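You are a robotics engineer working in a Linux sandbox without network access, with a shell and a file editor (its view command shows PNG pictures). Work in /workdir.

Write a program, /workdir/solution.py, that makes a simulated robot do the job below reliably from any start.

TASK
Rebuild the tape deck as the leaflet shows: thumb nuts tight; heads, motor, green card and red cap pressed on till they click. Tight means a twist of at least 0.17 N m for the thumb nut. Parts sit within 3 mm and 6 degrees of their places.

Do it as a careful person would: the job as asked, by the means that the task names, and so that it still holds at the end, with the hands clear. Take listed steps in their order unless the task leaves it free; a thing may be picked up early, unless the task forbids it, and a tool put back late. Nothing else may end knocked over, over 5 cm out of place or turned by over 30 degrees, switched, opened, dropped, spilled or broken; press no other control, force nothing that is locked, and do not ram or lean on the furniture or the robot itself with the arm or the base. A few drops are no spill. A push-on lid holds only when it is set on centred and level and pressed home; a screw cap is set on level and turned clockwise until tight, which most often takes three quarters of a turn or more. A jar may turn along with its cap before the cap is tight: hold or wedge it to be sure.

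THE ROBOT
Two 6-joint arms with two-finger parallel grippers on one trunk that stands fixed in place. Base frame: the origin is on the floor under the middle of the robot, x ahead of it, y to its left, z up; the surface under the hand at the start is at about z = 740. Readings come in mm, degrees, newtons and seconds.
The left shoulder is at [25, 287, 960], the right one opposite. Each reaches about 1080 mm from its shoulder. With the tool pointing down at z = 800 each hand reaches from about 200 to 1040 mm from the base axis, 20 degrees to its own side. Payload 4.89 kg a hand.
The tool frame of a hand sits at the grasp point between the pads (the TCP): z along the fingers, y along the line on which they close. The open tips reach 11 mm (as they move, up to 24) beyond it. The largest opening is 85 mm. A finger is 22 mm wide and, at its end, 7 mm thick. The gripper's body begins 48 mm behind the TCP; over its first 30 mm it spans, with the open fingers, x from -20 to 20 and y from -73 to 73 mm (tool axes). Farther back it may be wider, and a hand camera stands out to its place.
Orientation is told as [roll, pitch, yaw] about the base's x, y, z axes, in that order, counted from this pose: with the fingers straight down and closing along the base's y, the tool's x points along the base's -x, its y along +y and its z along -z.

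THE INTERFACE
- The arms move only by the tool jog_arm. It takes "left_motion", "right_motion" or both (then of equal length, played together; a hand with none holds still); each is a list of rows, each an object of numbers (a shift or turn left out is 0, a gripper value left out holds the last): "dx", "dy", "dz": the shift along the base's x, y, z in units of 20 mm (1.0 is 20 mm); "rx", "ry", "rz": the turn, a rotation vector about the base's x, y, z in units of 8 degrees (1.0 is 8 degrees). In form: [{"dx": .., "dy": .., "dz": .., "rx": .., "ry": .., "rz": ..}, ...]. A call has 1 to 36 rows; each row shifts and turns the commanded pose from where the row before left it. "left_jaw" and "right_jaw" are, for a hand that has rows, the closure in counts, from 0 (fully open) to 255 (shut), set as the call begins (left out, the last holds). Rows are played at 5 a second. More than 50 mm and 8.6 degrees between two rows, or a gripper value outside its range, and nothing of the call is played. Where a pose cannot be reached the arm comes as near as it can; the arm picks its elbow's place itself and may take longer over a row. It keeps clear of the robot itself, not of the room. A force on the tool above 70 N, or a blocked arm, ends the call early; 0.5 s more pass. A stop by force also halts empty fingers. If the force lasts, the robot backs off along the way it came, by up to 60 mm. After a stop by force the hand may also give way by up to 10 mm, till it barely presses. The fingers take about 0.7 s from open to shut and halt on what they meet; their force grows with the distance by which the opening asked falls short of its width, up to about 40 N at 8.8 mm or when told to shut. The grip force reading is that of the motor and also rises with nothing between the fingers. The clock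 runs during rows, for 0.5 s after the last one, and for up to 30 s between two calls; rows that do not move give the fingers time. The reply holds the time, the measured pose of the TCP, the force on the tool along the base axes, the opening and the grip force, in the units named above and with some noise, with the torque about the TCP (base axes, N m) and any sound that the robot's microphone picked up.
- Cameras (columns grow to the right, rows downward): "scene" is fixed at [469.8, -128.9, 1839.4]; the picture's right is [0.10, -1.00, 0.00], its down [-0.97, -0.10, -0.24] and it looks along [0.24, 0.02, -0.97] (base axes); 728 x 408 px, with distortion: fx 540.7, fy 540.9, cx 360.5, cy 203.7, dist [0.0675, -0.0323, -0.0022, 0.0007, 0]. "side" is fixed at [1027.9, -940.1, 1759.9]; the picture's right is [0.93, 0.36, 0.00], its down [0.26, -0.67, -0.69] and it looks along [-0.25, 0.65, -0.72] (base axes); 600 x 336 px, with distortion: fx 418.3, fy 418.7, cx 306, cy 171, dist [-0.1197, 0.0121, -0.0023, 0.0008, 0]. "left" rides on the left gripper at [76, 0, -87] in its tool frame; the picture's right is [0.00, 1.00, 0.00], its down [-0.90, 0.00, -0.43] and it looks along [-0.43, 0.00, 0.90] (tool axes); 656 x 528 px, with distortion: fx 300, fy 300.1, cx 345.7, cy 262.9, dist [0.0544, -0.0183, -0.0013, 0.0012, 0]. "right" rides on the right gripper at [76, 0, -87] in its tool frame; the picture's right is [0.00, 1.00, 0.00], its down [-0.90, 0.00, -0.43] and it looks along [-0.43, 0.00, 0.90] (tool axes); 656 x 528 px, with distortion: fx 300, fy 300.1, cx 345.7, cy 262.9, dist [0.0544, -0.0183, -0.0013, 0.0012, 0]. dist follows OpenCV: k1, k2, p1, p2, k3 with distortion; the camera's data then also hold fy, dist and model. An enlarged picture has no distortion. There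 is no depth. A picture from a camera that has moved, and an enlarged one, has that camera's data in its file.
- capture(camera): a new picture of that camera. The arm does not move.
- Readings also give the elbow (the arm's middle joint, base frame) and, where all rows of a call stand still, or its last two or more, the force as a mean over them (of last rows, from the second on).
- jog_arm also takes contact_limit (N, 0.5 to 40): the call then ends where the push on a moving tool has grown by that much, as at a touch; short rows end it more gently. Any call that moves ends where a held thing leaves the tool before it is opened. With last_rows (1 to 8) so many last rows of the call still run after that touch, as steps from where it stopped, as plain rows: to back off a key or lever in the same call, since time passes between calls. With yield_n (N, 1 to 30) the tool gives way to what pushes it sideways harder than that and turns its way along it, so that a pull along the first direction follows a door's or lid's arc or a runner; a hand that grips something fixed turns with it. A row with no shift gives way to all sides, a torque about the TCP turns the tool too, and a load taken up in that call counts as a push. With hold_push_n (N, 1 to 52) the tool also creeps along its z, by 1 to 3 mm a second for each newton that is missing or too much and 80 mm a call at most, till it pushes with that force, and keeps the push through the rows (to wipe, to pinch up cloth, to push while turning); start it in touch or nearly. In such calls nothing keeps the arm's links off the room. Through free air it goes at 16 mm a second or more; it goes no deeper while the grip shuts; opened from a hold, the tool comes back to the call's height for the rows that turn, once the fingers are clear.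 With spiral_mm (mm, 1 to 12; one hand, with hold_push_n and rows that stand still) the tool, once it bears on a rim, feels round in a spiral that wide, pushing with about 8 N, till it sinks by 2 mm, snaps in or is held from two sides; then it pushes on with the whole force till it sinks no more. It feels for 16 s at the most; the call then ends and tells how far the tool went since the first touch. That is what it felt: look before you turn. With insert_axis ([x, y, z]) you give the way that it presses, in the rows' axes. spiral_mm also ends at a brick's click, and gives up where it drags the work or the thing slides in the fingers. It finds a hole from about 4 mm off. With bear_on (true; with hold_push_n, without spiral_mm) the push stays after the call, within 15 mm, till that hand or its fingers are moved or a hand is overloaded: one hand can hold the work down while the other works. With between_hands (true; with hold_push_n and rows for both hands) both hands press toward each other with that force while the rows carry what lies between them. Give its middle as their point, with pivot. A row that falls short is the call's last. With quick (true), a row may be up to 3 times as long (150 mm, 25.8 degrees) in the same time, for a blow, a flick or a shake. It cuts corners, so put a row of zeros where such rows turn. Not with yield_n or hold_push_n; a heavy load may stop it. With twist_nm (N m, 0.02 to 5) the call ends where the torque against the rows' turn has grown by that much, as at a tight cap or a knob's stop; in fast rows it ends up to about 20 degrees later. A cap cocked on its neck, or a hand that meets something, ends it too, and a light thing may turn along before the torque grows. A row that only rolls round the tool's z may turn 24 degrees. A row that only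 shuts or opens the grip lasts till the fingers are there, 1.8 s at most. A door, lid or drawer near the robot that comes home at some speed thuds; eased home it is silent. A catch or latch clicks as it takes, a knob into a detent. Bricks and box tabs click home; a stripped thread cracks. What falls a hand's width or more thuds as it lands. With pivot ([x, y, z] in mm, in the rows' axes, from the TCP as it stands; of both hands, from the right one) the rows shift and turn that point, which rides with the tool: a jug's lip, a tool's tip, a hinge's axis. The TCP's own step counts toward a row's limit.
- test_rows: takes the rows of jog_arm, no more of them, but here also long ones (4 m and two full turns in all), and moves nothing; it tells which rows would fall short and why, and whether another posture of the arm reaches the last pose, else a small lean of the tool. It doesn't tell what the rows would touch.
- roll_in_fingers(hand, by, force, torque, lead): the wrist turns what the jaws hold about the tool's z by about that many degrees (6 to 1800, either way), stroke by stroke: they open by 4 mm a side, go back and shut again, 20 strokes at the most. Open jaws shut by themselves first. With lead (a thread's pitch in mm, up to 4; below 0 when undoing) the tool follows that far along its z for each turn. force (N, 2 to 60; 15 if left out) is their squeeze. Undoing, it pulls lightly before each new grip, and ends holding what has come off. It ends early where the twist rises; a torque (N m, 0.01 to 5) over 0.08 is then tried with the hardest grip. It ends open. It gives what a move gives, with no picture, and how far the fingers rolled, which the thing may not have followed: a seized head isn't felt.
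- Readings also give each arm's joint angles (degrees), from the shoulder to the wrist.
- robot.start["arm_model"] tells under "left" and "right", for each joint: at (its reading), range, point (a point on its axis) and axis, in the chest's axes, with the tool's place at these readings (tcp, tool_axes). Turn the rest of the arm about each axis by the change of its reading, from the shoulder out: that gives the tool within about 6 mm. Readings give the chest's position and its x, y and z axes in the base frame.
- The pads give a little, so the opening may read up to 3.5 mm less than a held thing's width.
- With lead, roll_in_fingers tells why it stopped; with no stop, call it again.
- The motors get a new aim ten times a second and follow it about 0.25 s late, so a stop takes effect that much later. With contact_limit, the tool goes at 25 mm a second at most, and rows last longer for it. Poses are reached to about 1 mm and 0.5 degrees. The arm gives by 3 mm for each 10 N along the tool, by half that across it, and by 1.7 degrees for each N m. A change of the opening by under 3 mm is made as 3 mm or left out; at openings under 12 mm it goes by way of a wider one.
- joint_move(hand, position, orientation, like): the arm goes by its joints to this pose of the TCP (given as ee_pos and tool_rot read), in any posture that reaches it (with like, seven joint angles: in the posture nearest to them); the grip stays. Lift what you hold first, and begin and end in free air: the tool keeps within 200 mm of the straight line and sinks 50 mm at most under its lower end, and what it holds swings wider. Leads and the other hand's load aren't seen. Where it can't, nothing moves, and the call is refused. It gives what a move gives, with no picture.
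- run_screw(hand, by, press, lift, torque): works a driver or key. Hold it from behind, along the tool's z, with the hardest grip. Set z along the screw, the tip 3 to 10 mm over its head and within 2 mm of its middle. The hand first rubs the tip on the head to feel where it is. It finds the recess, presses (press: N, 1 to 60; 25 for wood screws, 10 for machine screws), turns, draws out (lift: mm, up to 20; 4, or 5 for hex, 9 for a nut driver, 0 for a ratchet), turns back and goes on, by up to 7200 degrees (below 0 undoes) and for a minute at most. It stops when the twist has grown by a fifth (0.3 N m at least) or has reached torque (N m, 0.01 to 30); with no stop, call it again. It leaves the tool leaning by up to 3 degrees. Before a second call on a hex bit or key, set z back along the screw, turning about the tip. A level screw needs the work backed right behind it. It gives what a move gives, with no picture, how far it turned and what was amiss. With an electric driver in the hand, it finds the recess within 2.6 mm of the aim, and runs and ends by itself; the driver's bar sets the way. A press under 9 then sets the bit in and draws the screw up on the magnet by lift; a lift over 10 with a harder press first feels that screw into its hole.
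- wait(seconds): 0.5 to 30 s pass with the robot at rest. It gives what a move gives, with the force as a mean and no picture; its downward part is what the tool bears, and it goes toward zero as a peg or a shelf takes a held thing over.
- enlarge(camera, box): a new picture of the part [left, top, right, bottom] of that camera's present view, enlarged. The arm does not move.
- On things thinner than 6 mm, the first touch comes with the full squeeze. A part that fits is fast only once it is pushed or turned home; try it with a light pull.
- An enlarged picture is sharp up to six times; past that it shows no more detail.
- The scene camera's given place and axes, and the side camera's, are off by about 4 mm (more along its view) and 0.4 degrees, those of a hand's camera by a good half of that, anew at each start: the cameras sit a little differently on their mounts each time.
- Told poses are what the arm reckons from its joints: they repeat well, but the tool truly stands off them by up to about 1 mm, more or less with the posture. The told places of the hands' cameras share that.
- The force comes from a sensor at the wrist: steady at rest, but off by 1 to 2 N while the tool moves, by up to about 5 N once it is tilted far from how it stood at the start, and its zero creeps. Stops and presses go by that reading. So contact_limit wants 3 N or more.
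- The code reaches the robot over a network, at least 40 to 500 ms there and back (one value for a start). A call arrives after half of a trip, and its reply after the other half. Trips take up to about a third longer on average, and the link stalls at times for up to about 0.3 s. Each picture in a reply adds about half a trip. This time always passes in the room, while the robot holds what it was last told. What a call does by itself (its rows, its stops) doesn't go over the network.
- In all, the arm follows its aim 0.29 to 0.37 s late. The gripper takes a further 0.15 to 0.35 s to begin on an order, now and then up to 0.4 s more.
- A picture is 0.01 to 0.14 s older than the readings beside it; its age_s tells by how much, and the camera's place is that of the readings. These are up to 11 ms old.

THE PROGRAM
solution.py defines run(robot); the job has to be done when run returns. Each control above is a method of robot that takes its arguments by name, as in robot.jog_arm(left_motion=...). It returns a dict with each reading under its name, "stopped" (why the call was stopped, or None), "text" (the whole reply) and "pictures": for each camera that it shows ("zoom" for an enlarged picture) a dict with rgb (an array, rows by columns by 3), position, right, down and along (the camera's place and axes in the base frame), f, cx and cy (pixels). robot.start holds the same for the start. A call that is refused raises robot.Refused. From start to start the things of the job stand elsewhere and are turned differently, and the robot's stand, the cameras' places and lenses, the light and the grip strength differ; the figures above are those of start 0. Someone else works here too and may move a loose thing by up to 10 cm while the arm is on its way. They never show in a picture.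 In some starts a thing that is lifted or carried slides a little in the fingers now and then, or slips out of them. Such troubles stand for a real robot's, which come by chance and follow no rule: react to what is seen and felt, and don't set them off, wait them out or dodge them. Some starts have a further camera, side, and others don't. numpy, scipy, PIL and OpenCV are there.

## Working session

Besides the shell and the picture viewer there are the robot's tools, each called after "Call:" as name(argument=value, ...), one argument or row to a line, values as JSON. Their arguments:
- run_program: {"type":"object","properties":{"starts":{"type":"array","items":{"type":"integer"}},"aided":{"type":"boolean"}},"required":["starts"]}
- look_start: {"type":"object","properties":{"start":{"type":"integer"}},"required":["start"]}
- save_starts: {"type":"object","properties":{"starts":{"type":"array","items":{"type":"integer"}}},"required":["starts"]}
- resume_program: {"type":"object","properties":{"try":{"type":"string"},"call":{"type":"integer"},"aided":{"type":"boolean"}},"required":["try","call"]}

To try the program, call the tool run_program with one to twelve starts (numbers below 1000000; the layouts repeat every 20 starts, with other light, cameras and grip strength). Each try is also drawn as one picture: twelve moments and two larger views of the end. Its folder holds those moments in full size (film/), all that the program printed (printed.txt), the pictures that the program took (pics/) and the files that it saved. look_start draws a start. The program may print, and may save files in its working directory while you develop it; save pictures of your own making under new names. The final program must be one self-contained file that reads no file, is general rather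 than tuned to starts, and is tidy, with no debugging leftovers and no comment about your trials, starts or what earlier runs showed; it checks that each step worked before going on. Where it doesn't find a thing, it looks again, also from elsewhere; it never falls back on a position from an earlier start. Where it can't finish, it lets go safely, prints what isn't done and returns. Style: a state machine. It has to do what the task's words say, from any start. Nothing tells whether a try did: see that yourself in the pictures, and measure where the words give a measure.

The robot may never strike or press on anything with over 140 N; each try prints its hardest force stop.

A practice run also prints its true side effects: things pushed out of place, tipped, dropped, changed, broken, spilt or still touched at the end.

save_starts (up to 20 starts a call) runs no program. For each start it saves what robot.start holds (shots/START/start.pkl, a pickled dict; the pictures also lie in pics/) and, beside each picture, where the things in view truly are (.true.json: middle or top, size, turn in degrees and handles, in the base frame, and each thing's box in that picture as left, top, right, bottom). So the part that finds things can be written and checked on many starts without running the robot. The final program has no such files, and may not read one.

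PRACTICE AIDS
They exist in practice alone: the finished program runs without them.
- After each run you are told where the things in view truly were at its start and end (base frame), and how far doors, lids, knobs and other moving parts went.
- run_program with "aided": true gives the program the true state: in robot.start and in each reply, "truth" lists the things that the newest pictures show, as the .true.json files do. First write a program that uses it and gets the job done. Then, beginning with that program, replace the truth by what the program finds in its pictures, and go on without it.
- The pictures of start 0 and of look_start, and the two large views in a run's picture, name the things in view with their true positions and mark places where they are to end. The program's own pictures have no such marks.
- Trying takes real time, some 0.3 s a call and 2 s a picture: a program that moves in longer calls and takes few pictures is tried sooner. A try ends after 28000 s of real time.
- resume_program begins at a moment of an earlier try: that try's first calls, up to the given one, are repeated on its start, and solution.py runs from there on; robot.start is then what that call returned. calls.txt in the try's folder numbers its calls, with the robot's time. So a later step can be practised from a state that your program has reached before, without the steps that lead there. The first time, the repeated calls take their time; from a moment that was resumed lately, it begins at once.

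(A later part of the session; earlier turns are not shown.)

```bash
cd /workdir && cat src/10_base.py src/20_things.py
```

```text
"""Rebuilds the tape deck that the leaflet shows.

The hand cameras survey the table. Every thing is located by fitting the edges of a small 3-D
model to enlarged pictures. A state machine then takes the leaflet's steps in order: it finds the
part, stands it up or hands it over by way of the table if need be, measures how it sits in the
fingers, sets it on its pin, presses or screws it home and looks whether it is in place.
Lengths are in mm, angles in degrees, poses are 4 x 4 matrices in the base frame.
"""
from contextlib import suppress
from dataclasses import dataclass, replace
from functools import cache, cached_property
from itertools import product

import cv2
import numpy as np
from scipy.spatial.transform import Rotation

HANDS = ("left", "right")
TABLE = 740.0
PLATE = 24.0
UP = np.array([0.0, 0.0, 1.0])


# ---------------------------------------------------------------- poses

def turn(axis, degrees):
    """A pose that turns about the named axis or about a unit vector."""
    axis = np.eye(3)["xyz".index(axis)] if isinstance(axis, str) else axis
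    pose = np.eye(4)
    pose[:3, :3] = cv2.Rodrigues(np.radians(degrees) * np.asarray(axis, float))[0]
    return pose


def spin(vector):
    """A pose that turns by a rotation vector."""
    return turn(vector, 1.0)


def shift(*offset):
    pose = np.eye(4)
    pose[:3, 3] = offset
    return pose


def placed(pose, position):
    """The same orientation at another position."""
    pose = pose.copy()
    pose[:3, 3] = position
    return pose


def raised(pose, height):
    return shift(0, 0, height) @ pose


def inverse(pose):
    back = np.eye(4)
    back[:3, :3] = pose[:3, :3].T
    back[:3, 3] = -pose[:3, 3] @ pose[:3, :3]
    return back


def apply(pose, points):
    return np.asarray(points, float) @ pose[:3, :3].T + pose[:3, 3]


def rotation_between(start, end):
    """The rotation vector, in base axes, that turns one pose's axes into the other's."""
    return Rotation.from_matrix(end[:3, :3] @ start[:3, :3].T).as_rotvec(degrees=True)


def distance(a, b):
    """The level distance between two positions."""
    return float(np.hypot(a[0] - b[0], a[1] - b[1]))


def wrap(degrees):
    return (degrees + 180.0) % 360.0 - 180.0


def heading(vector):
    return float(np.degrees(np.arctan2(vector[1], vector[0])))


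def lean_of(axis):
    """The rotation vector that tips the vertical over into the given unit vector."""
    side = np.hypot(axis[0], axis[1])
    angle = np.degrees(np.arctan2(side, axis[2]))
    return np.array([-axis[1], axis[0], 0.0]) * angle / max(side, 1e-9)


FINGERS_DOWN = turn("y", 180)


def lean_in(tool):
    """How far the fingers are from pointing straight down."""
    return float(np.degrees(np.arccos(np.clip(-tool[2, 2], -1, 1))))


def tool_pose(position, yaw, lean=0.0):
    """Fingers down, turned by yaw, their tips swung away from the camera's side by lean."""
    return placed(turn("z", yaw) @ turn("y", -lean) @ FINGERS_DOWN, position)


# ---------------------------------------------------------------- shapes

class Shape:
    """Upright cylinders (x, y, r, z0, z1) and boxes (x0, x1, y0, y1, z0, z1), with rings
    (x, y, r, z) and flat frames (given as boxes) drawn on them."""

    def __init__(self, cylinders=(), boxes=(), rings=(), frames=(), step=1.0):
        self.cylinders = np.array(cylinders, float).reshape(-1, 5)
        self.boxes = np.array(boxes, float).reshape(-1, 3, 2)
        self.step = step
        rims = [[self._circle(x, y, r, z) for z in ends] for x, y, r, *ends in cylinders]
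        corners = [np.array(np.meshgrid(*box)).reshape(3, -1).T for box in self.boxes]
        self.solids = [np.vstack([rim[0] for rim in pair]) for pair in rims] + corners
        self.outline = np.vstack(self.solids)
        self.middle = (self.outline.min(0) + self.outline.max(0)) / 2
        self.radius = float(np.linalg.norm(self.outline - self.middle, axis=1).max())
        edges = [rim for pair in rims for rim in pair] + [self._circle(*ring) for ring in rings]
        for box in (*boxes, *frames):
            edges += self._box_edges(np.reshape(box, (3, 2)))
        self._points, self._tangents = (np.vstack(part) for part in zip(*edges))

    def _circle(self, x, y, r, z):
        angle = np.linspace(0, 2 * np.pi, max(16, int(2 * np.pi * r / self.step)), endpoint=False)
        cos, sin = np.cos(angle), np.sin(angle)
        return np.c_[x + r * cos, y + r * sin, z + 0 * cos], np.c_[-sin, cos, 0 * cos]

    def _line(self, start, end):
        run = np.subtract(end, start)
        length = np.linalg.norm(run)
        count = int(length / self.step)
        share = (np.arange(count)[:, None] + 1) / (count + 1)
        return start + share * run, np.tile(run / length, (count, 1))

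    def _box_edges(self, box):
        corners = np.unique(np.array(np.meshgrid(*box)).reshape(3, -1).T, axis=0)
        return [self._line(a, b) for i, a in enumerate(corners) for b in corners[:i]
                if np.count_nonzero(a != b) == 1]

    def edges(self, eye):
        """Points and tangents of the edges that are in sight from the eye."""
        edges = [(self._points, self._tangents)]
        for x, y, r, z0, z1 in self.cylinders:
            away = np.hypot(eye[0] - x, eye[1] - y)
            if away > r and z1 - z0 > 2 * self.step:
                towards = np.arctan2(eye[1] - y, eye[0] - x)
                for angle in towards + np.array([-1, 1]) * np.arccos(r / away):
                    side = x + r * np.cos(angle), y + r * np.sin(angle)
                    edges.append(self._line(np.array([*side, z0]), np.array([*side, z1])))
        points, tangents = (np.vstack(part) for part in zip(*edges))
        seen = ~self.hides(points, eye)
        return points[seen], tangents[seen]

    def hides(self, points, eye, grow=-0.12):
        """Which of the points lie behind one of the solids, seen from the eye."""
        start, ray = points[:, None], (eye - points + 1e-9)[:, None]
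        low = (self.boxes[..., 0] - grow - start) / ray
        high = (self.boxes[..., 1] + grow - start) / ray
        enter, leave = np.minimum(low, high).max(2), np.maximum(low, high).min(2)
        hidden = (np.maximum(enter, 0) < leave).any(1)
        x, y, r, z0, z1 = self.cylinders.T
        dx, dy = start[..., 0] - x, start[..., 1] - y
        a, b = ray[..., 0] ** 2 + ray[..., 1] ** 2, dx * ray[..., 0] + dy * ray[..., 1]
        root = np.sqrt(np.maximum(b * b - a * (dx * dx + dy * dy - (r + grow) ** 2), 0))
        low, high = ((z - start[..., 2]) / ray[..., 2] for z in (z0 - grow, z1 + grow))
        enter = np.maximum((-b - root) / a, np.minimum(low, high))
        leave = np.minimum((-b + root) / a, np.maximum(low, high))
        return hidden | (np.maximum(enter, 0) < leave).any(1)


def block(half_x, half_y, z0, z1, x=0.0, y=0.0):
    return x - half_x, x + half_x, y - half_y, y + half_y, z0, z1


# ---------------------------------------------------------------- the deck and its parts

def drum(hub, height, socket):
    return Shape([(0, 0, 30.8, 0, 14), (0, 0, hub, 14, height)],
                 rings=[(0, 0, 3.3, height), (0, 0, socket, 0)], step=1.5)


def gear(radius, hub, height):
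    return Shape([(0, 0, radius - 1.4, 0, 5), (0, 0, hub, 5, height)], step=0.8,
                 rings=[(0, 0, 2.83, height), (0, 0, 2.83, 0), (0, 0, radius, 0), (0, 0, radius, 5)])


def roller(radius, height, *rings):
    return Shape([(0, 0, radius, 0, height)],
                 rings=[(0, 0, r, z) for r in rings for z in (0, height)], step=0.6)


def head(half_width, window):
    faces = [block(window, 0, 11.2, 21.7, y=y) for y in (-8.1, 8.1)]
    return Shape(boxes=[block(half_width - 0.15, 7.85, 0, 24.7)], step=0.8,
                 frames=[block(half_width - 0.15, 7.85, 9.4, 9.4), block(4, 2.2, 0, 0), *faces])


def pin(x, y, radius, top, collar):
    return [(x, y, 5.4, 0, collar), (x, y, radius, collar, top - 1)]


# The deck's frame lies in the middle of its plate, x to the right and y towards the two posts.
DECK = Shape(
    cylinders=[*pin(-84, 18, 2, 27.3, 5), *pin(24, 18, 2, 27.3, 5), *pin(66, 20, 2.5, 32.4, 3.5),
               *pin(66, 8.5, 1.8, 23.7, 2), *pin(104, -17.3, 2.5, 19.5, 1.6),
               *pin(98, -58, 2.5, 20.5, 1.6), *pin(-66, -56, 2.5, 24.5, 1.6),
               *pin(-21, -56, 2.5, 19.5, 1.6), *pin(24, -56, 2.5, 24.5, 1.6),
               (-30, 36, 21.2, 0, 5.1), (-30, 36, 2.95, 5.1, 51),
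               (110, 22, 13.4, 0, 1.1), (110, 22, 2.9, 1.1, 7.5),
               (-119, 82, 6, 0, 34.8), (-119, 82, 2.95, 34.8, 53),
               (119, 82, 6, 0, 34.8), (119, 82, 2.95, 34.8, 53)],
    boxes=[block(134.4, 94.4, -8, -0.6),
           block(12.4, 9.4, 0, 1.1, 34, 54), block(3.5, 1.4, 1.1, 8.2, 34, 54),
           block(8.4, 9.4, 0, 1.1, -116, -4), block(3.5, 1.4, 1.1, 8.2, -116, -4),
           block(21.4, 7.4, 0, 1.1, -98, 50), block(15, 1.1, 1.1, 6.8, -98, 50)],
    step=2.0)

# The leaflet's frame lies on the table under its lower edge; the sheet leans back along x.
LEAFLET = Shape(boxes=[(x, x + 6, -213, 213, 0, 17 + 1.74 * x) for x in range(0, 144, 6)]
                + [(144, 300, -213, 213, 0, 268)],
                step=50.0)

STANDING, FALLEN, ON_ITS_SIDE = np.eye(4), turn("x", 90), turn("y", 90)


@dataclass(eq=False)
class Kind:
    """A kind of part. Its frame lies in the middle of its foot, with z up as it is mounted."""
    name: str
    shape: Shape
    colour: tuple = ()      # its tint against the table (see View.tints), and the share of it so tinted
    widths: tuple = ()      # between the pads: one if it is round, else along x and along y
    hold: float = 0.0       # the height of the fingertips when it is held from above
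    rests: tuple = ()       # the ways it may lie, other than upright
    off_centre: float = 0.0  # how far from its middle it is held, towards the camera's side
    underside: tuple = ()   # its colour from below, if that is another

    @property
    def waist(self):
        return self.shape.middle[2]

    @property
    def round(self):
        return len(self.widths) == 1

    @property
    def wheel(self):
        """Whether it is a disc with a hub."""
        return self.round and not self.rests

    def resting(self, rest, spot, yaw, floor=TABLE):
        """Its pose when it lies so, with its middle over the spot."""
        pose = turn("z", yaw) @ rest
        middle, lowest = apply(pose, self.shape.middle), apply(pose, self.shape.outline)[:, 2].min()
        return placed(pose, (spot[0] - middle[0], spot[1] - middle[1], floor - lowest))


DULL_DRUM = Kind("dull drum half", drum(11.7, 24, 3.3), (0.29, 0.14, -0.05, 0.55), (23.4,), 15.5)
SHINY_DRUM = Kind("shiny drum half", drum(19, 23, 12.3), (-0.41, -0.25, -0.17, 0.25), (38,), 15.2,
                  underside=DULL_DRUM.colour)
NUT = Kind("thumb nut", Shape([(0, 0, 7, 0, 5), (0, 0, 12.3, 5, 14)], rings=[(0, 0, 3.35, z) for z in (0, 14)]),
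           (0.45, -0.25, 0.3, 0.6), (25,), 3, (FALLEN,))
PINCH_ROLLER = Kind("pinch roller", roller(8.5, 21.9, 2.9, 5), (0.24, 0.12, -0.65, 0.3), (17,), 6, (FALLEN,))
GUIDE_ROLLER = Kind("guide roller", roller(6.5, 20.7, 2.33), (0.27, 0.03, 0.2, 0.5), (13,), 6, (FALLEN,))
AUDIO_HEAD = Kind("audio head", head(11, 6.5), (0.48, 0.56, -0.55, 0.4), (22, 16), 10, (FALLEN, ON_ITS_SIDE))
ERASE_HEAD = Kind("erase head", head(7, 4.3), (0.85, -0.6, -0.2, 0.5), (14, 16), 10, (FALLEN, ON_ITS_SIDE))
CAP = Kind("red cap", Shape([(0, 0, 6.45, 0, 10.2)], step=0.6,
                            rings=[(0, 0, 2.6, 0), (0, 0, 3.2, 0), (0, 0, 6.45, 7.1), (0, 0, 6.45, 7.7)]),
           (1.2, 0.06, -0.7, 0.5), (13,), 2, (FALLEN,))
CARD = Kind("green card", Shape(
    boxes=[block(19.8, 5.9, 0, 8.1), block(19, 0.8, 8.1, 29.3), block(9.8, 4, 13.5, 26.4),
           block(2.5, 2, 16, 24.9, -14.5), block(2.5, 2, 16, 24.9, 14.5)]),
    (-0.36, -0.24, -0.28, 0.13), (40, 8), 17, (turn("x", 95),))
MOTOR = Kind("motor", Shape([(0, 0, 12.1, 0, 26), (0, 0, 4.5, 29.2, 32.7)],
                            rings=[(0, 0, 3.2, 0), (0, 0, 12.1, 8.8)]),
             (0.28, 0.08, 0.06, 0.5), (24.2,), 10, (FALLEN,))
BLACK_REEL = Kind("black reel table", gear(25, 8, 21), (0.26, 0.22, -0.75, 0.7), (17,), 7)
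WHITE_REEL = Kind("white reel table", gear(25, 8, 21), (0.29, 0.14, 0.47, 0.7), (17,), 7)
IDLER = Kind("idler gear", gear(20, 6.9, 16), (0.52, -0.9, 0.1, 0.6), (14,), 6.5)
SMALL_GEAR = Kind("small gear", gear(14, 6.4, 16), (-0.12, 0.78, -0.49, 0.6), (13,), 6.5)
CAM_GEAR = Kind("large cam gear", gear(27, 7.9, 17), (0.25, 0.19, 0.0, 0.7), (16,), 6.5)
BAR = Kind("bridge bar", Shape(boxes=[block(129.7, 9, 0, 9)], step=2.0,
                               rings=[(x, 0, r, 9) for x in (-119, 119) for r in (3.4, 4.2)]),
           (0.26, 0.2, -0.42, 0.5), (260, 18), 1.5, off_centre=25)


@dataclass(eq=False)
class Step:
    """One part of the leaflet, and where on the deck it belongs."""
    kind: Kind
    place: tuple            # of its foot
    pin_top: float
    fastening: str = ""

    @property
    def length(self):
        """How far the part goes onto its pin."""
        return self.pin_top - self.place[2]

    @property
    def hover(self):
        """How far above its place the part is held for a look at both."""
        return 72 - self.place[2]


STEPS = (
    Step(DULL_DRUM, (-30, 36, 6.1), 52), Step(SHINY_DRUM, (-30, 36, 20), 52),
    Step(NUT, (-30, 36, 42.8), 52, "screw"),
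    Step(PINCH_ROLLER, (66, 20, 3.6), 32.4),
    Step(GUIDE_ROLLER, (-84, 18, 4.8), 27.3), Step(GUIDE_ROLLER, (24, 18, 4.8), 27.3),
    Step(AUDIO_HEAD, (34, 54, 1.3), 8.2, "press"), Step(ERASE_HEAD, (-116, -4, 1.3), 8.2, "press"),
    Step(CAP, (66, 20, 26), 32.4, "press"),
    Step(CARD, (-98, 50, 1.3), 6.8, "press"), Step(MOTOR, (110, 22, 1.5), 7.5, "press"),
    Step(BLACK_REEL, (24, -56, 1.9), 24.5), Step(IDLER, (-21, -56, 1.9), 19.5),
    Step(WHITE_REEL, (-66, -56, 1.9), 24.5),
    Step(SMALL_GEAR, (104, -17.3, 1.9), 19.5), Step(CAM_GEAR, (98, -58, 1.9), 20.5),
    Step(BAR, (0, 82, 35.4), 54),
    Step(NUT, (-119, 82, 44.4), 54, "screw"), Step(NUT, (119, 82, 44.4), 54, "screw"),
)
KINDS = tuple(dict.fromkeys(step.kind for step in STEPS))
```

```bash
cd /workdir && cat src/30_vision.py src/40_scene.py
```

```text
# ---------------------------------------------------------------- seeing

def disc(radius):
    return cv2.getStructuringElement(cv2.MORPH_ELLIPSE, (2 * int(radius) + 1,) * 2)


def tints_of(rgb):
    """Each pixel's log red / green, log blue / green and log green."""
    red, green, blue = cv2.split(np.log(cv2.GaussianBlur(np.float32(rgb), (0, 0), 1.2) + 6))
    return np.dstack([red - green, blue - green, green])


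def table_hue(rgb):
    """The first two tints of the table, which is the greenest large thing in a picture."""
    hues = tints_of(rgb)[4::8, 4::8, :2].reshape(-1, 2)
    sums = hues.sum(1)
    return np.median(hues[np.abs(sums - np.percentile(sums, 10)) < 0.08], 0)


def fingertip(opening):
    """How far the tips reach beyond the TCP."""
    return float(np.interp(opening, [0, 18, 31, 45, 58, 72, 85],
                           [23.4, 23.2, 22.6, 21.0, 18.7, 14.9, 10.2]))


def gripper_boxes(opening):
    """The fingers, their links and the palm, in the tool's frame."""
    tip, gap = fingertip(opening), opening / 2
    boxes = [(-20, 20, -45, 45, -95, -48)]
    for half, y0, y1, z0, z1 in ((11, gap, gap + 7, tip - 37.5, tip),
                                 (9, gap + 7, gap + 13.5, tip - 40, tip - 5.5),
                                 (19, gap, gap + 34, tip - 62, tip - 38),
                                 (19, min(gap, 20), 76, -95, tip - 62)):
        boxes += [(-half, half, y0, y1, z0, z1), (-half, half, -y1, -y0, z0, z1)]
    return boxes


class View:
    """An enlarged picture from a hand's camera, with the hand as it stood."""

    def __init__(self, picture, tool, mount, opening, hue):
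        self.rgb = np.asarray(picture["rgb"])
        self.hue = hue
        self.size = np.array(self.rgb.shape[1::-1])
        self.focal = picture["f"]
        self.centre = np.array([picture["cx"], picture["cy"]])
        self.tool = tool
        self.gripper = Shape(boxes=gripper_boxes(opening), step=20.0)
        self._tinted = {}
        self.mount_on(mount)

    def mount_on(self, mount):
        self.camera = self.tool @ mount
        self.eye = self.camera[:3, 3]
        self._responses = {}

    def project(self, points):
        """Pixels of points in the base frame, and their depths."""
        local = (points - self.eye) @ self.camera[:3, :3]
        depth = np.maximum(local[..., 2], 1e-3)
        return local[..., :2] / depth[..., None] * self.focal + self.centre, depth

    def ray(self, pixel):
        return self.camera[:3, :3] @ np.append((pixel - self.centre) / self.focal, 1.0)

    def inside(self, pixels, border=3):
        return ((pixels > border) & (pixels < self.size - 1 - border)).all(-1)

    def unblocked(self, points, others=()):
        """Which points neither the gripper nor the other (shape, pose) pairs hide."""
        free = np.ones(len(points), bool)
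        for shape, pose in ((self.gripper, self.tool), *others):
            back = inverse(pose)
            free &= ~shape.hides(apply(back, points), apply(back, self.eye), 0.6)
        return free

    def per_mm(self, point):
        """Pixels to the millimetre at the point."""
        return self.focal / float(self.project(point)[1])

    @cached_property
    def image(self):
        """The picture smoothed, with its grain evened out between dark and bright."""
        return cv2.GaussianBlur(np.sqrt(np.float32(self.rgb) + 4), (0, 0), 0.8)

    @cached_property
    def tints(self):
        """Each pixel's tints, less the table's there."""
        tints = tints_of(self.rgb)
        sample = tints[4::8, 4::8]
        table = (np.abs(sample[..., :2] - self.hue) < 0.1).all(2)
        usual = np.float32(np.median(sample[table], 0) if table.sum() > 80 else (*self.hue, 4.5))
        table = np.float32((np.abs(sample - usual) < (0.08, 0.08, 0.7)).all(2))
        light = (cv2.GaussianBlur(table * (sample[..., 2] - usual[2]), (0, 0), 7)
                 / (cv2.GaussianBlur(table, (0, 0), 7) + 0.02))
        tints[..., 2] -= cv2.resize(light, tuple(self.size))
        return tints - usual

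    @cached_property
    def foreign(self):
        """The pixels that do not show the bare table, which looks less green in the shade."""
        shade = np.minimum(self.tints[..., 2], 0)
        mask = np.hypot(self.tints[..., 0] + 0.1 * shade, self.tints[..., 1] + 0.04 * shade) > 0.11
        return cv2.morphologyEx(mask.astype(np.uint8), cv2.MORPH_CLOSE, disc(2)) > 0

    def tinted(self, tint):
        """The pixels that may show a thing of this tint; a dark thing may look any darker, and a
        bright one may be lost in glare."""
        if tint not in self._tinted:
            red, blue = np.abs(tint[:2])
            hue = np.hypot(tint[0] - 0.27, tint[1] - 0.16)
            room = np.array([0.07 + 0.2 * red, 0.08 + 0.25 * blue, 0.3 + 1.5 * hue])
            darker = np.array([0, 0, 5.0 * (tint[2] < -0.6)])
            mask = cv2.inRange(self.tints, tuple(tint - room - darker), tuple(tint + room)) > 0
            self._tinted[tint] = mask | (self.rgb[..., 0] > 232) if tint[2] > 0.05 else mask
        return self._tinted[tint]

    def coloured_like(self, kind):
        """A picture whose mean over such a part, whichever way up it lies, is about 1."""
        return sum(np.float32(self.tinted(colour[:3])) / colour[3] for colour in (kind.colour, kind.underside) if colour)

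    def silhouette(self, *placements, grow=0):
        """The pixels that the (shape, pose) pairs cover."""
        mask = np.zeros(self.size[::-1], np.uint8)
        for shape, pose in placements:
            for solid in shape.solids:
                pixels, depth = self.project(apply(pose, solid))
                if (depth > 5).sum() > 2:
                    cv2.fillConvexPoly(mask, cv2.convexHull(pixels[depth > 5].round().astype(np.int32)), 1)
        return (cv2.dilate(mask, disc(grow)) if grow else mask) > 0

    def edges(self, shape, pose, others=()):
        """The shape's edge points in sight: places, pixels, normals in the picture, depths."""
        points, tangents = shape.edges(apply(inverse(pose), self.eye))
        points, ahead = apply(pose, points), apply(pose, points + 0.1 * tangents)
        pixels, depth = self.project(points)
        along = self.project(ahead)[0] - pixels
        length = np.linalg.norm(along, axis=1) + 1e-9
        keep = self.inside(pixels) & (length * depth > 0.03 * self.focal)
        keep[keep] = self.unblocked(points[keep], others)
        normals = np.c_[-along[:, 1], along[:, 0]] / length[:, None]
        return points[keep], pixels[keep], normals[keep], depth[keep]

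    def nearest_edges(self, pixels, normals, reach):
        """Along each normal, the offset and the contrast of the likeliest edge within reach."""
        offsets = np.arange(-reach - 2, reach + 3.0)
        tangents = np.c_[-normals[:, 1], normals[:, 0]]
        profile = 0
        for aside in (-1.5, 0.0, 1.5):
            at = (pixels + aside * tangents)[:, None] + offsets[:, None] * normals[:, None]
            profile = profile + cv2.remap(self.image, at.astype(np.float32), None, cv2.INTER_LINEAR,
                                          borderMode=cv2.BORDER_REPLICATE) / 3
        slope = np.linalg.norm(profile[:, 2:] - profile[:, :-2], axis=2)
        offsets, inner = offsets[2:-2], slope[:, 1:-1]
        peaks = inner * ((inner >= slope[:, 2:]) & (inner > slope[:, :-2]))
        best = (np.sqrt(peaks) * np.exp(-0.5 * (offsets / (0.6 * reach)) ** 2)).argmax(1)
        row = np.arange(len(best))
        before, top, after = (slope[row, best + i] for i in range(3))
        fine = 0.5 * (before - after) / np.minimum(before - 2 * top + after, -1e-6)
        return offsets[best] + np.clip(fine, -0.5, 0.5), peaks[row, best]

    def responses(self, scale):
        """For eight directions, how much each pixel of the scaled picture looks like an edge."""
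        if scale not in self._responses:
            small = cv2.resize(self.image, None, fx=scale, fy=scale, interpolation=cv2.INTER_AREA)
            dx, dy = (cv2.Sobel(small, -1, *order, scale=0.25) for order in ((1, 0), (0, 1)))
            slopes = [np.linalg.norm(dx * np.cos(angle) + dy * np.sin(angle), axis=2)
                      for angle in np.arange(8) * np.pi / 8]
            clear = [np.maximum(slopes[i] - slopes[(i + 4) % 8] - 0.1, 0) for i in range(8)]
            self._responses[scale] = np.array([cv2.GaussianBlur(c / (c + 0.6), (0, 0), 0.8)
                                               for c in clear])
        return self._responses[scale]

    def resemblance(self, shape, pose, middles):
        """How well the picture's edges suit the shape when it is shifted to each of these middles."""
        middle = apply(pose, shape.middle)
        _, pixels, normals, _ = self.edges(shape, pose)
        if len(pixels) < 12:
            return np.zeros(len(middles))
        scale = min(1.0, round(14 / shape.radius / self.per_mm(middle), 1) + 0.1)
        responses, every = self.responses(scale), len(pixels) // 100 + 1
        shifts = np.round((self.project(middles)[0] - self.project(middle)[0]) * scale).astype(int)
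        low, high = shifts.min(0), shifts.max(0)
        columns, rows = (np.clip(np.round((pixels[::every, axis, None] + 0.5) * scale - 0.5).astype(int)
                                 + np.arange(low[axis], high[axis] + 1), 0, responses.shape[2 - axis] - 1)
                         for axis in (0, 1))
        sectors = np.round(np.arctan2(normals[::every, 1], normals[::every, 0]) * 8 / np.pi).astype(int) % 8
        scores = responses[sectors[:, None, None], rows[:, :, None], columns[:, None]].mean(0)
        return scores[shifts[:, 1] - low[1], shifts[:, 0] - low[0]]

    def colouring(self, kind, middles):
        """How well the colours round each of these points suit such a part, from 0 to 1."""
        pixels = self.project(middles)[0]
        width = int(min(kind.shape.radius, 25) * self.per_mm(middles.mean(0))) + 1
        share = cv2.blur(self.coloured_like(kind), (width, width))
        columns, rows = np.clip(pixels, 0, self.size - 1).astype(int).T
        return np.minimum(share[rows, columns], 1) * self.inside(pixels)


def edge_equations(view, shape, pose, reach, others):
    """For each edge point that has a match: its place, the direction in which a move shows in
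    the picture, how far the match lies that way (mm) and a weight."""
    points, pixels, normals, depth = view.edges(shape, pose, others)
    if not len(points):
        return points, points, depth, depth
    per_mm = view.focal / depth
    offsets, contrast = view.nearest_edges(pixels, normals, max(3, int(reach * np.median(per_mm))))
    inward = -((pixels - view.centre) * normals).sum(1) / view.focal
    directions = np.c_[normals, inward] @ view.camera[:3, :3].T
    return points, directions, offsets / per_mm, np.clip((contrast - 0.2) / 0.6, 0, 1)


def twist_rows(points, directions, frame):
    """How a shift and a turn, along and about the frame's axes, show at the edge points."""
    arms = np.radians(np.cross(points - frame[:3, 3], directions))
    return np.c_[directions @ frame[:3, :3], arms @ frame[:3, :3]]


def twisted(frame, twist):
    """The move, in the base frame, that a shift and a turn in the given frame amount to."""
    return frame @ placed(spin(twist[3:]), twist[:3]) @ inverse(frame)


def solve_robustly(rows, errors, weights, reach, spread, gone):
    """The step that best meets the edges; spread tells how far from its start each value may go."""
    stiffness = (1.0 / np.maximum(spread, 1e-4)) ** 2
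    step = np.zeros(len(stiffness))
    for _ in range(6):
        trust = weights / (1 + ((errors - rows @ step) / (0.3 * reach)) ** 2)
        step = np.linalg.solve(rows.T @ (rows * trust[:, None]) + np.diag(stiffness),
                               rows.T @ (trust * errors) - stiffness * gone)
    return step


def fit(views, shape, pose, spread, axes=np.eye(4), others=(), reaches=(2, 1.4, 1, 0.7, 0.7)):
    """Moves the shape, along and about the given axes, onto the edges in the pictures."""
    gone = np.zeros(6)
    for reach in reaches:
        frame = placed(axes, apply(pose, shape.middle))
        matches = [edge_equations(view, shape, pose, reach, others) for view in views]
        points, directions, errors, weights = (np.concatenate(part) for part in zip(*matches))
        step = solve_robustly(twist_rows(points, directions, frame), errors, weights, reach,
                              np.array(spread, float), gone)
        gone += step
        pose = twisted(frame, step) @ pose
    return pose


def support(views, shape, pose, others=(), tolerance=0.5):
    """The share of the shape's edges in sight that the pictures bear out."""
    matches = [edge_equations(view, shape, pose, 2 * tolerance, others) for view in views]
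    _, _, errors, weights = (np.concatenate(part) for part in zip(*matches))
    return float((weights * (np.abs(errors) < tolerance)).sum() / max(len(errors), 30))


def calibrate(views, mount, deck):
    """Finds how the camera truly sits on the hand, from pictures of the deck from all round."""
    spread = np.array([20, 20, 0.05, 0.02, 0.02, 5, 3, 3, 3, 0.3, 0.3, 0.3])
    gone = np.zeros(12)
    for reach in (5, 4, 3, 2, 1.4, 1, 0.7, 0.7):
        frame, equations = placed(np.eye(4), deck[:3, 3]), []
        for view in views:
            points, directions, errors, weights = edge_equations(view, DECK, deck, reach, ())
            equations.append((np.c_[twist_rows(points, directions, frame),
                                    -twist_rows(points, directions, view.camera)], errors, weights))
        step = solve_robustly(*(np.concatenate(part) for part in zip(*equations)), reach, spread, gone)
        gone += step
        deck = twisted(frame, step[:6]) @ deck
        mount = mount @ twisted(np.eye(4), step[6:])
        for view in views:
            view.mount_on(mount)
    return mount, deck


# ---------------------------------------------------------------- the scene

GRID_CORNER, GRID_SIZE = np.array([200.0, -800.0]), (1100, 1600)
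LEVEL = (20, 20, 1e-4, 1e-4, 1e-4, 20)


class Trouble(Exception):
    """Something did not go as planned."""


@dataclass(eq=False)
class Thing:
    kind: Kind
    pose: np.ndarray
    likeness: float = 0.0

    @property
    def middle(self):
        return apply(self.pose, self.kind.shape.middle)

    @property
    def upright(self):
        return self.pose[2, 2] > 0.95

    @property
    def standing(self):
        """Whether it stands on the table as it will stand on the deck."""
        return self.pose[2, 2] > 0.9999 and abs(self.pose[2, 3] - TABLE) < 0.1


def placements(things):
    return [(thing.kind.shape, thing.pose) for thing in things]


def from_above(view, mask, height):
    """A mask of the view, cast on the level grid of 1 mm cells at this height."""
    lens = np.array([[view.focal, 0, view.centre[0]], [0, view.focal, view.centre[1]], [0, 0, 1]])
    plane = np.c_[[0, 1, 0], [1, 0, 0], (*GRID_CORNER, height) - view.eye]
    return cv2.warpPerspective(mask.astype(np.uint8), lens @ view.camera[:3, :3].T @ plane, GRID_SIZE[::-1],
                               flags=cv2.INTER_NEAREST | cv2.WARP_INVERSE_MAP) > 0


def chart(views, height, known=()):
    """For each cell, how many views show it, and how many of them show it as bare table."""
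    seen, bare = np.zeros((2, *GRID_SIZE), np.uint8)
    for view in views:
        clear = ~view.silhouette((view.gripper, view.tool), *known, grow=5 * view.focal / (view.eye[2] - TABLE))
        seen += from_above(view, clear, height)
        bare += from_above(view, clear & ~view.foreign, height)
    return seen, bare


def patches(mask, smallest):
    """The outlines, in the base frame, of the mask's patches of at least this area."""
    outlines = cv2.findContours(mask.astype(np.uint8), cv2.RETR_EXTERNAL, cv2.CHAIN_APPROX_NONE)[0]
    return [np.float32(outline[:, 0, ::-1] + GRID_CORNER) for outline in outlines
            if cv2.contourArea(outline) >= smallest]


def cells(points):
    """Points of the base frame as the corners of a polygon on the grid."""
    return (np.asarray(points)[:, :2] - GRID_CORNER)[:, ::-1].round().astype(np.int32)


def on_grid(points):
    """The index, into a grid, of the cells under the points."""
    return tuple(np.clip(cells(points)[:, ::-1], 0, np.subtract(GRID_SIZE, 1)).T)


def rectangle(outline):
    """The middle, the length, the width and the heading of the rectangle round an outline."""
    middle, (length, width), yaw = cv2.minAreaRect(outline)
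    return (middle, length, width, yaw) if length > width else (middle, width, length, yaw + 90)


def best_views(views, points, others=(), share=0.8):
    """The views that show that share of the points, the best first."""
    middle = points.mean(0)
    shown = [(view.inside(view.project(points)[0]) & view.unblocked(points, others)).mean() for view in views]
    sharp = [view.focal * (view.eye[2] - middle[2]) / np.sum((view.eye - middle) ** 2) for view in views]
    return [views[i] for i in np.argsort(-np.power(shown, 4) * sharp) if shown[i] >= share]


def likeness(view, kind, pose, others, covered):
    """How well the picture bears out such a part there, from 0 to about 1: by its edges, by its
    colour, and by the table showing round it but not through it."""
    per_mm = view.per_mm(apply(pose, kind.shape.middle))
    body = view.silhouette((kind.shape, pose))
    away = cv2.distanceTransform((~body).astype(np.uint8), cv2.DIST_L2, 3)
    if (body & ~covered).sum() <= 0.3 * body.sum():
        return 0.0
    rim, body = (away > 2) & (away < 3 + 2 * per_mm) & ~covered, body & ~covered
    outline = view.foreign[body].mean() - (view.foreign[rim].mean() if rim.any() else 0)
    colour = min(1.0, view.tinted(kind.colour[:3])[body].mean() / kind.colour[3])
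    edges = support([view], kind.shape, pose, others, max(0.5, 1.2 / per_mm))
    return float(np.sqrt(colour) * (outline + edges) / 2)


class Patch:
    """Something on the table, in a coarse picture that is 1 on it, -1 on the bare table and 0
    where the view is blocked."""

    def __init__(self, view, outline, covered):
        self.view = view
        self.spot, self.length, _, self.direction = rectangle(outline)
        middle = np.array([*self.spot, TABLE + 8])
        self.scale = 1 / view.per_mm(middle)
        self.size = int(2 * self.length + 50)
        self.corner = view.project(middle)[0] - self.size / 2 / self.scale
        self.picture = self.crop(np.where(covered, 0, np.where(view.foreign, 1, -1)))
        own = np.zeros(self.picture.shape, np.uint8)
        cv2.fillPoly(own, [self.pixels(np.c_[outline, np.full(len(outline), middle[2])]).astype(np.int32)], 1)
        self.own = cv2.dilate(own, disc(7)) > 0

    def crop(self, image):
        return cv2.warpAffine(np.float32(image), np.c_[np.eye(2), -self.corner] * self.scale, (self.size,) * 2)

    def pixels(self, points):
        return (self.view.project(points)[0] - self.corner) * self.scale

    def match(self, shape, pose):
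        """Slides the shape's silhouette over the patch; returns the best score and its pose."""
        solids = [self.pixels(apply(pose, solid)) for solid in shape.solids]
        low, high = np.vstack(solids).min(0) - 6, np.vstack(solids).max(0) + 7
        body = np.zeros((high - low)[::-1].astype(int), np.uint8)
        if max(body.shape) > self.size:
            return -1.0, pose
        for solid in solids:
            cv2.fillConvexPoly(body, cv2.convexHull(np.int32((solid - low - 0.5) * 8 + 4)), 1, shift=3)
        rim = cv2.dilate(body, disc(5)) - cv2.dilate(body, disc(2))
        scores = cv2.matchTemplate(np.where(self.own, self.picture, np.minimum(self.picture, 0)),
                                   np.float32(body / body.sum() - rim / rim.sum()) / 2, cv2.TM_CCORR)
        _, score, _, at = cv2.minMaxLoc(scores)
        middle = apply(pose, shape.middle)
        ray = self.view.ray(self.view.project(middle)[0] + (at - low) / self.scale)
        return score, shift(*(self.view.eye + ray * (middle[2] - self.view.eye[2]) / ray[2] - middle)) @ pose

    def guesses(self, kind):
        """The poses in which such a part would best make this patch."""
        extent = np.ptp(kind.shape.outline, axis=0)
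        tinted = self.crop(self.view.tinted(kind.colour[:3]))[self.own].sum()
        if extent[0] > 1.8 * self.length + 10 or tinted < 0.2 * kind.colour[3] * extent[0] * extent[1]:
            return []
        guesses = []
        for rest in (STANDING, *kind.rests):
            yaws = range(0, 360, 10) if rest[2, 2] < 0.5 else [0] if kind.round else range(0, 180, 10)
            matches = [self.match(kind.shape, kind.resting(rest, self.spot, yaw))
                       for yaw in ([self.direction] if kind is BAR else yaws)]
            peaks = [(score, kind, pose) for i, (score, pose) in enumerate(matches)
                     if score >= max(matches[(i + near) % len(matches)][0] for near in range(-3, 4))]
            guesses += sorted(peaks, key=lambda peak: -peak[0])[:4]
        return guesses


def recognise(views, outline, kinds, others):
    """The likeliest part of these kinds that lies within the outline, if any is likely. Shade and
    glare spoil the colours, so in doubt the next view is asked."""
    things = []
    for view in views:
        covered = view.silhouette((view.gripper, view.tool), *others, grow=3)
        patch = Patch(view, outline, covered)
        guesses = sorted((guess for kind in kinds for guess in patch.guesses(kind)), key=lambda guess: -guess[0])
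        for match, kind, pose in guesses:
            if match > guesses[0][0] - 0.3:
                pose = fit([view], kind.shape, pose, LEVEL, others=others)
                things.append(Thing(kind, pose, likeness(view, kind, pose, others, covered)))
        if any(thing.likeness > 0.72 for thing in things):
            break
    return max((thing for thing in things if thing.likeness > 0.45), key=lambda thing: thing.likeness, default=None)


def unknown_thing(outline):
    middle, length, width, yaw = rectangle(outline)
    return Thing(Kind("unknown thing", Shape(boxes=[block(length / 2, width / 2, 0, 25)], step=5.0)),
                 placed(turn("z", yaw), (*middle, TABLE)))


class Scene:
    """What is known of the table: the deck, the leaflet, the mounted and the loose things."""

    def __init__(self, views):
        _, bare = chart(views, TABLE + 4)
        outlines = patches(cv2.morphologyEx(np.minimum(bare, 1), cv2.MORPH_OPEN, disc(8)), 20000)
        if not outlines:
            raise Trouble("the table is not in sight")
        table = np.zeros(GRID_SIZE, np.uint8)
        cv2.fillConvexPoly(table, cv2.convexHull(cells(np.vstack(outlines))), 1)
        self.table = cv2.erode(table, disc(9)) > 0
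        self.mounted = []
        self.loose = []
        self.deck = self.find_deck(views)
        self.leaflet = self._find_leaflet(views)

    def _large_patches(self, views, height):
        seen, bare = chart(views, height)
        solid = cv2.morphologyEx(np.uint8(self.table & (seen > 0) & (bare == 0)), cv2.MORPH_CLOSE, disc(4))
        return [rectangle(outline) for outline in patches(cv2.morphologyEx(solid, cv2.MORPH_OPEN, disc(40)), 1)]

    def find_deck(self, views):
        """The deck's pose, wherever it stands in these views."""
        guesses = []
        for middle, length, width, yaw in self._large_patches(views, TABLE + PLATE - 2):
            if abs(length - 270) < 35 and abs(width - 190) < 35:
                near = sorted(views, key=lambda view: distance(view.eye, middle))[:6]
                for flip in (0, 180):
                    pose = placed(turn("z", yaw + flip), (*middle, TABLE + PLATE))
                    for view in near:
                        found = fit([view], DECK, pose, LEVEL, reaches=(8, 6, 4, 2))
                        guesses.append((support([view], DECK, found, self.on_deck(found), 1.2), pose, found))
        if not guesses:
            raise Trouble("the chassis is not in sight")
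        pose = max(guesses, key=lambda guess: sum(other[0] for other in guesses if other[1] is guess[1]))[1]
        return fit(sorted(views, key=lambda view: distance(view.eye, pose[:3, 3]))[:6], DECK, pose, LEVEL,
                   reaches=(8, 6, 4, 3, 2))

    def _find_leaflet(self, views):
        for middle, length, width, yaw in self._large_patches(views, TABLE + 4):
            if length > 350:
                back = turn("z", yaw + (90 if np.sin(np.radians(yaw)) < 0 else -90))
                return placed(back, (*middle, TABLE)) @ shift(-width / 2, 0, 0)
        raise Trouble("the leaflet is not in sight")

    def on_deck(self, deck):
        """The (shape, pose) pairs of the mounted parts, for this pose of the deck."""
        return [(step.kind.shape, deck @ shift(*step.place)) for step in self.mounted]

    def fixtures(self):
        """The (shape, pose) pairs of the deck, of what is mounted on it and of the leaflet."""
        return [(DECK, self.deck), *self.on_deck(self.deck), (LEAFLET, self.leaflet)]

    def notice(self, views, spot=(0, 0), reach=np.inf):
        """Renews the loose things within reach of the spot, as far as these views show them."""
        deck = self.fixtures()[:-1]
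        kinds = dict.fromkeys(step.kind for step in STEPS if step not in self.mounted)
        self.loose = [thing for thing in self.loose if distance(thing.middle, spot) > reach
                      or not best_views(views, apply(thing.pose, thing.kind.shape.outline), deck)]
        for dissent in (0, 0.5, 0.5):       # shiny parts mirror the table in some views
            known = placements(self.loose)
            seen, bare = chart(views, TABLE + 8, self.fixtures() + known)
            solid = np.uint8(self.table & (seen > 0) & (bare <= dissent * seen))
            solid = cv2.morphologyEx(solid, cv2.MORPH_CLOSE, disc(2))
            unknown = []
            for outline in patches(cv2.morphologyEx(solid, cv2.MORPH_OPEN, disc(3)), 50):
                middle = outline.mean(0)
                border = np.c_[middle + 1.2 * (outline - middle), np.full(len(outline), TABLE + 8)]
                showing = best_views(views, border[::len(border) // 12], deck, 0.5)
                if showing and distance(middle, spot) < reach:
                    near = [pair for pair in known if distance(pair[1][:3, 3], middle) < pair[0].radius + 80]
                    thing = recognise(showing[:3], outline, kinds, deck + near)
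                    (self.loose if thing else unknown).append(thing or unknown_thing(outline))
            if dissent and len(self.loose) == len(known):
                break
        self.loose += unknown

    def refit_deck(self, view, others):
        """Corrects the deck's pose by a close view; tells whether the view bears it out."""
        others = self.on_deck(self.deck) + others
        for reaches in ((2, 1.4, 1, 0.7, 0.7), (8, 6, 4, 3, 2, 1.4, 1, 0.7)):
            deck = fit([view], DECK, self.deck, (5, 5, 0.05, 1e-4, 1e-4, 1), others=others, reaches=reaches)
            if support([view], DECK, deck, others) > 0.5:
                self.deck = deck
                return True
        return False

    def rise(self, view, step):
        """How far above its place the view shows a step's part on its pin; None if it is not there."""
        shape, place, others = step.kind.shape, self.deck @ shift(*step.place), self.fixtures()[:-1]
        poses = [fit([view], shape, raised(place, height), (0.2, 0.2, 3, 1e-4, 1e-4, 3), others=others)
                 for height in np.arange(0, step.length + 2, 3.5)]
        supports = [support([view], shape, pose, others) for pose in poses]
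        best = int(np.argmax(np.add(supports, 0.1 * (np.arange(len(poses)) == 0))))
        trace("rise", view, step, poses, supports, best, others)
        return poses[best][2, 3] - place[2, 3] if supports[best] > 0.25 else None
```

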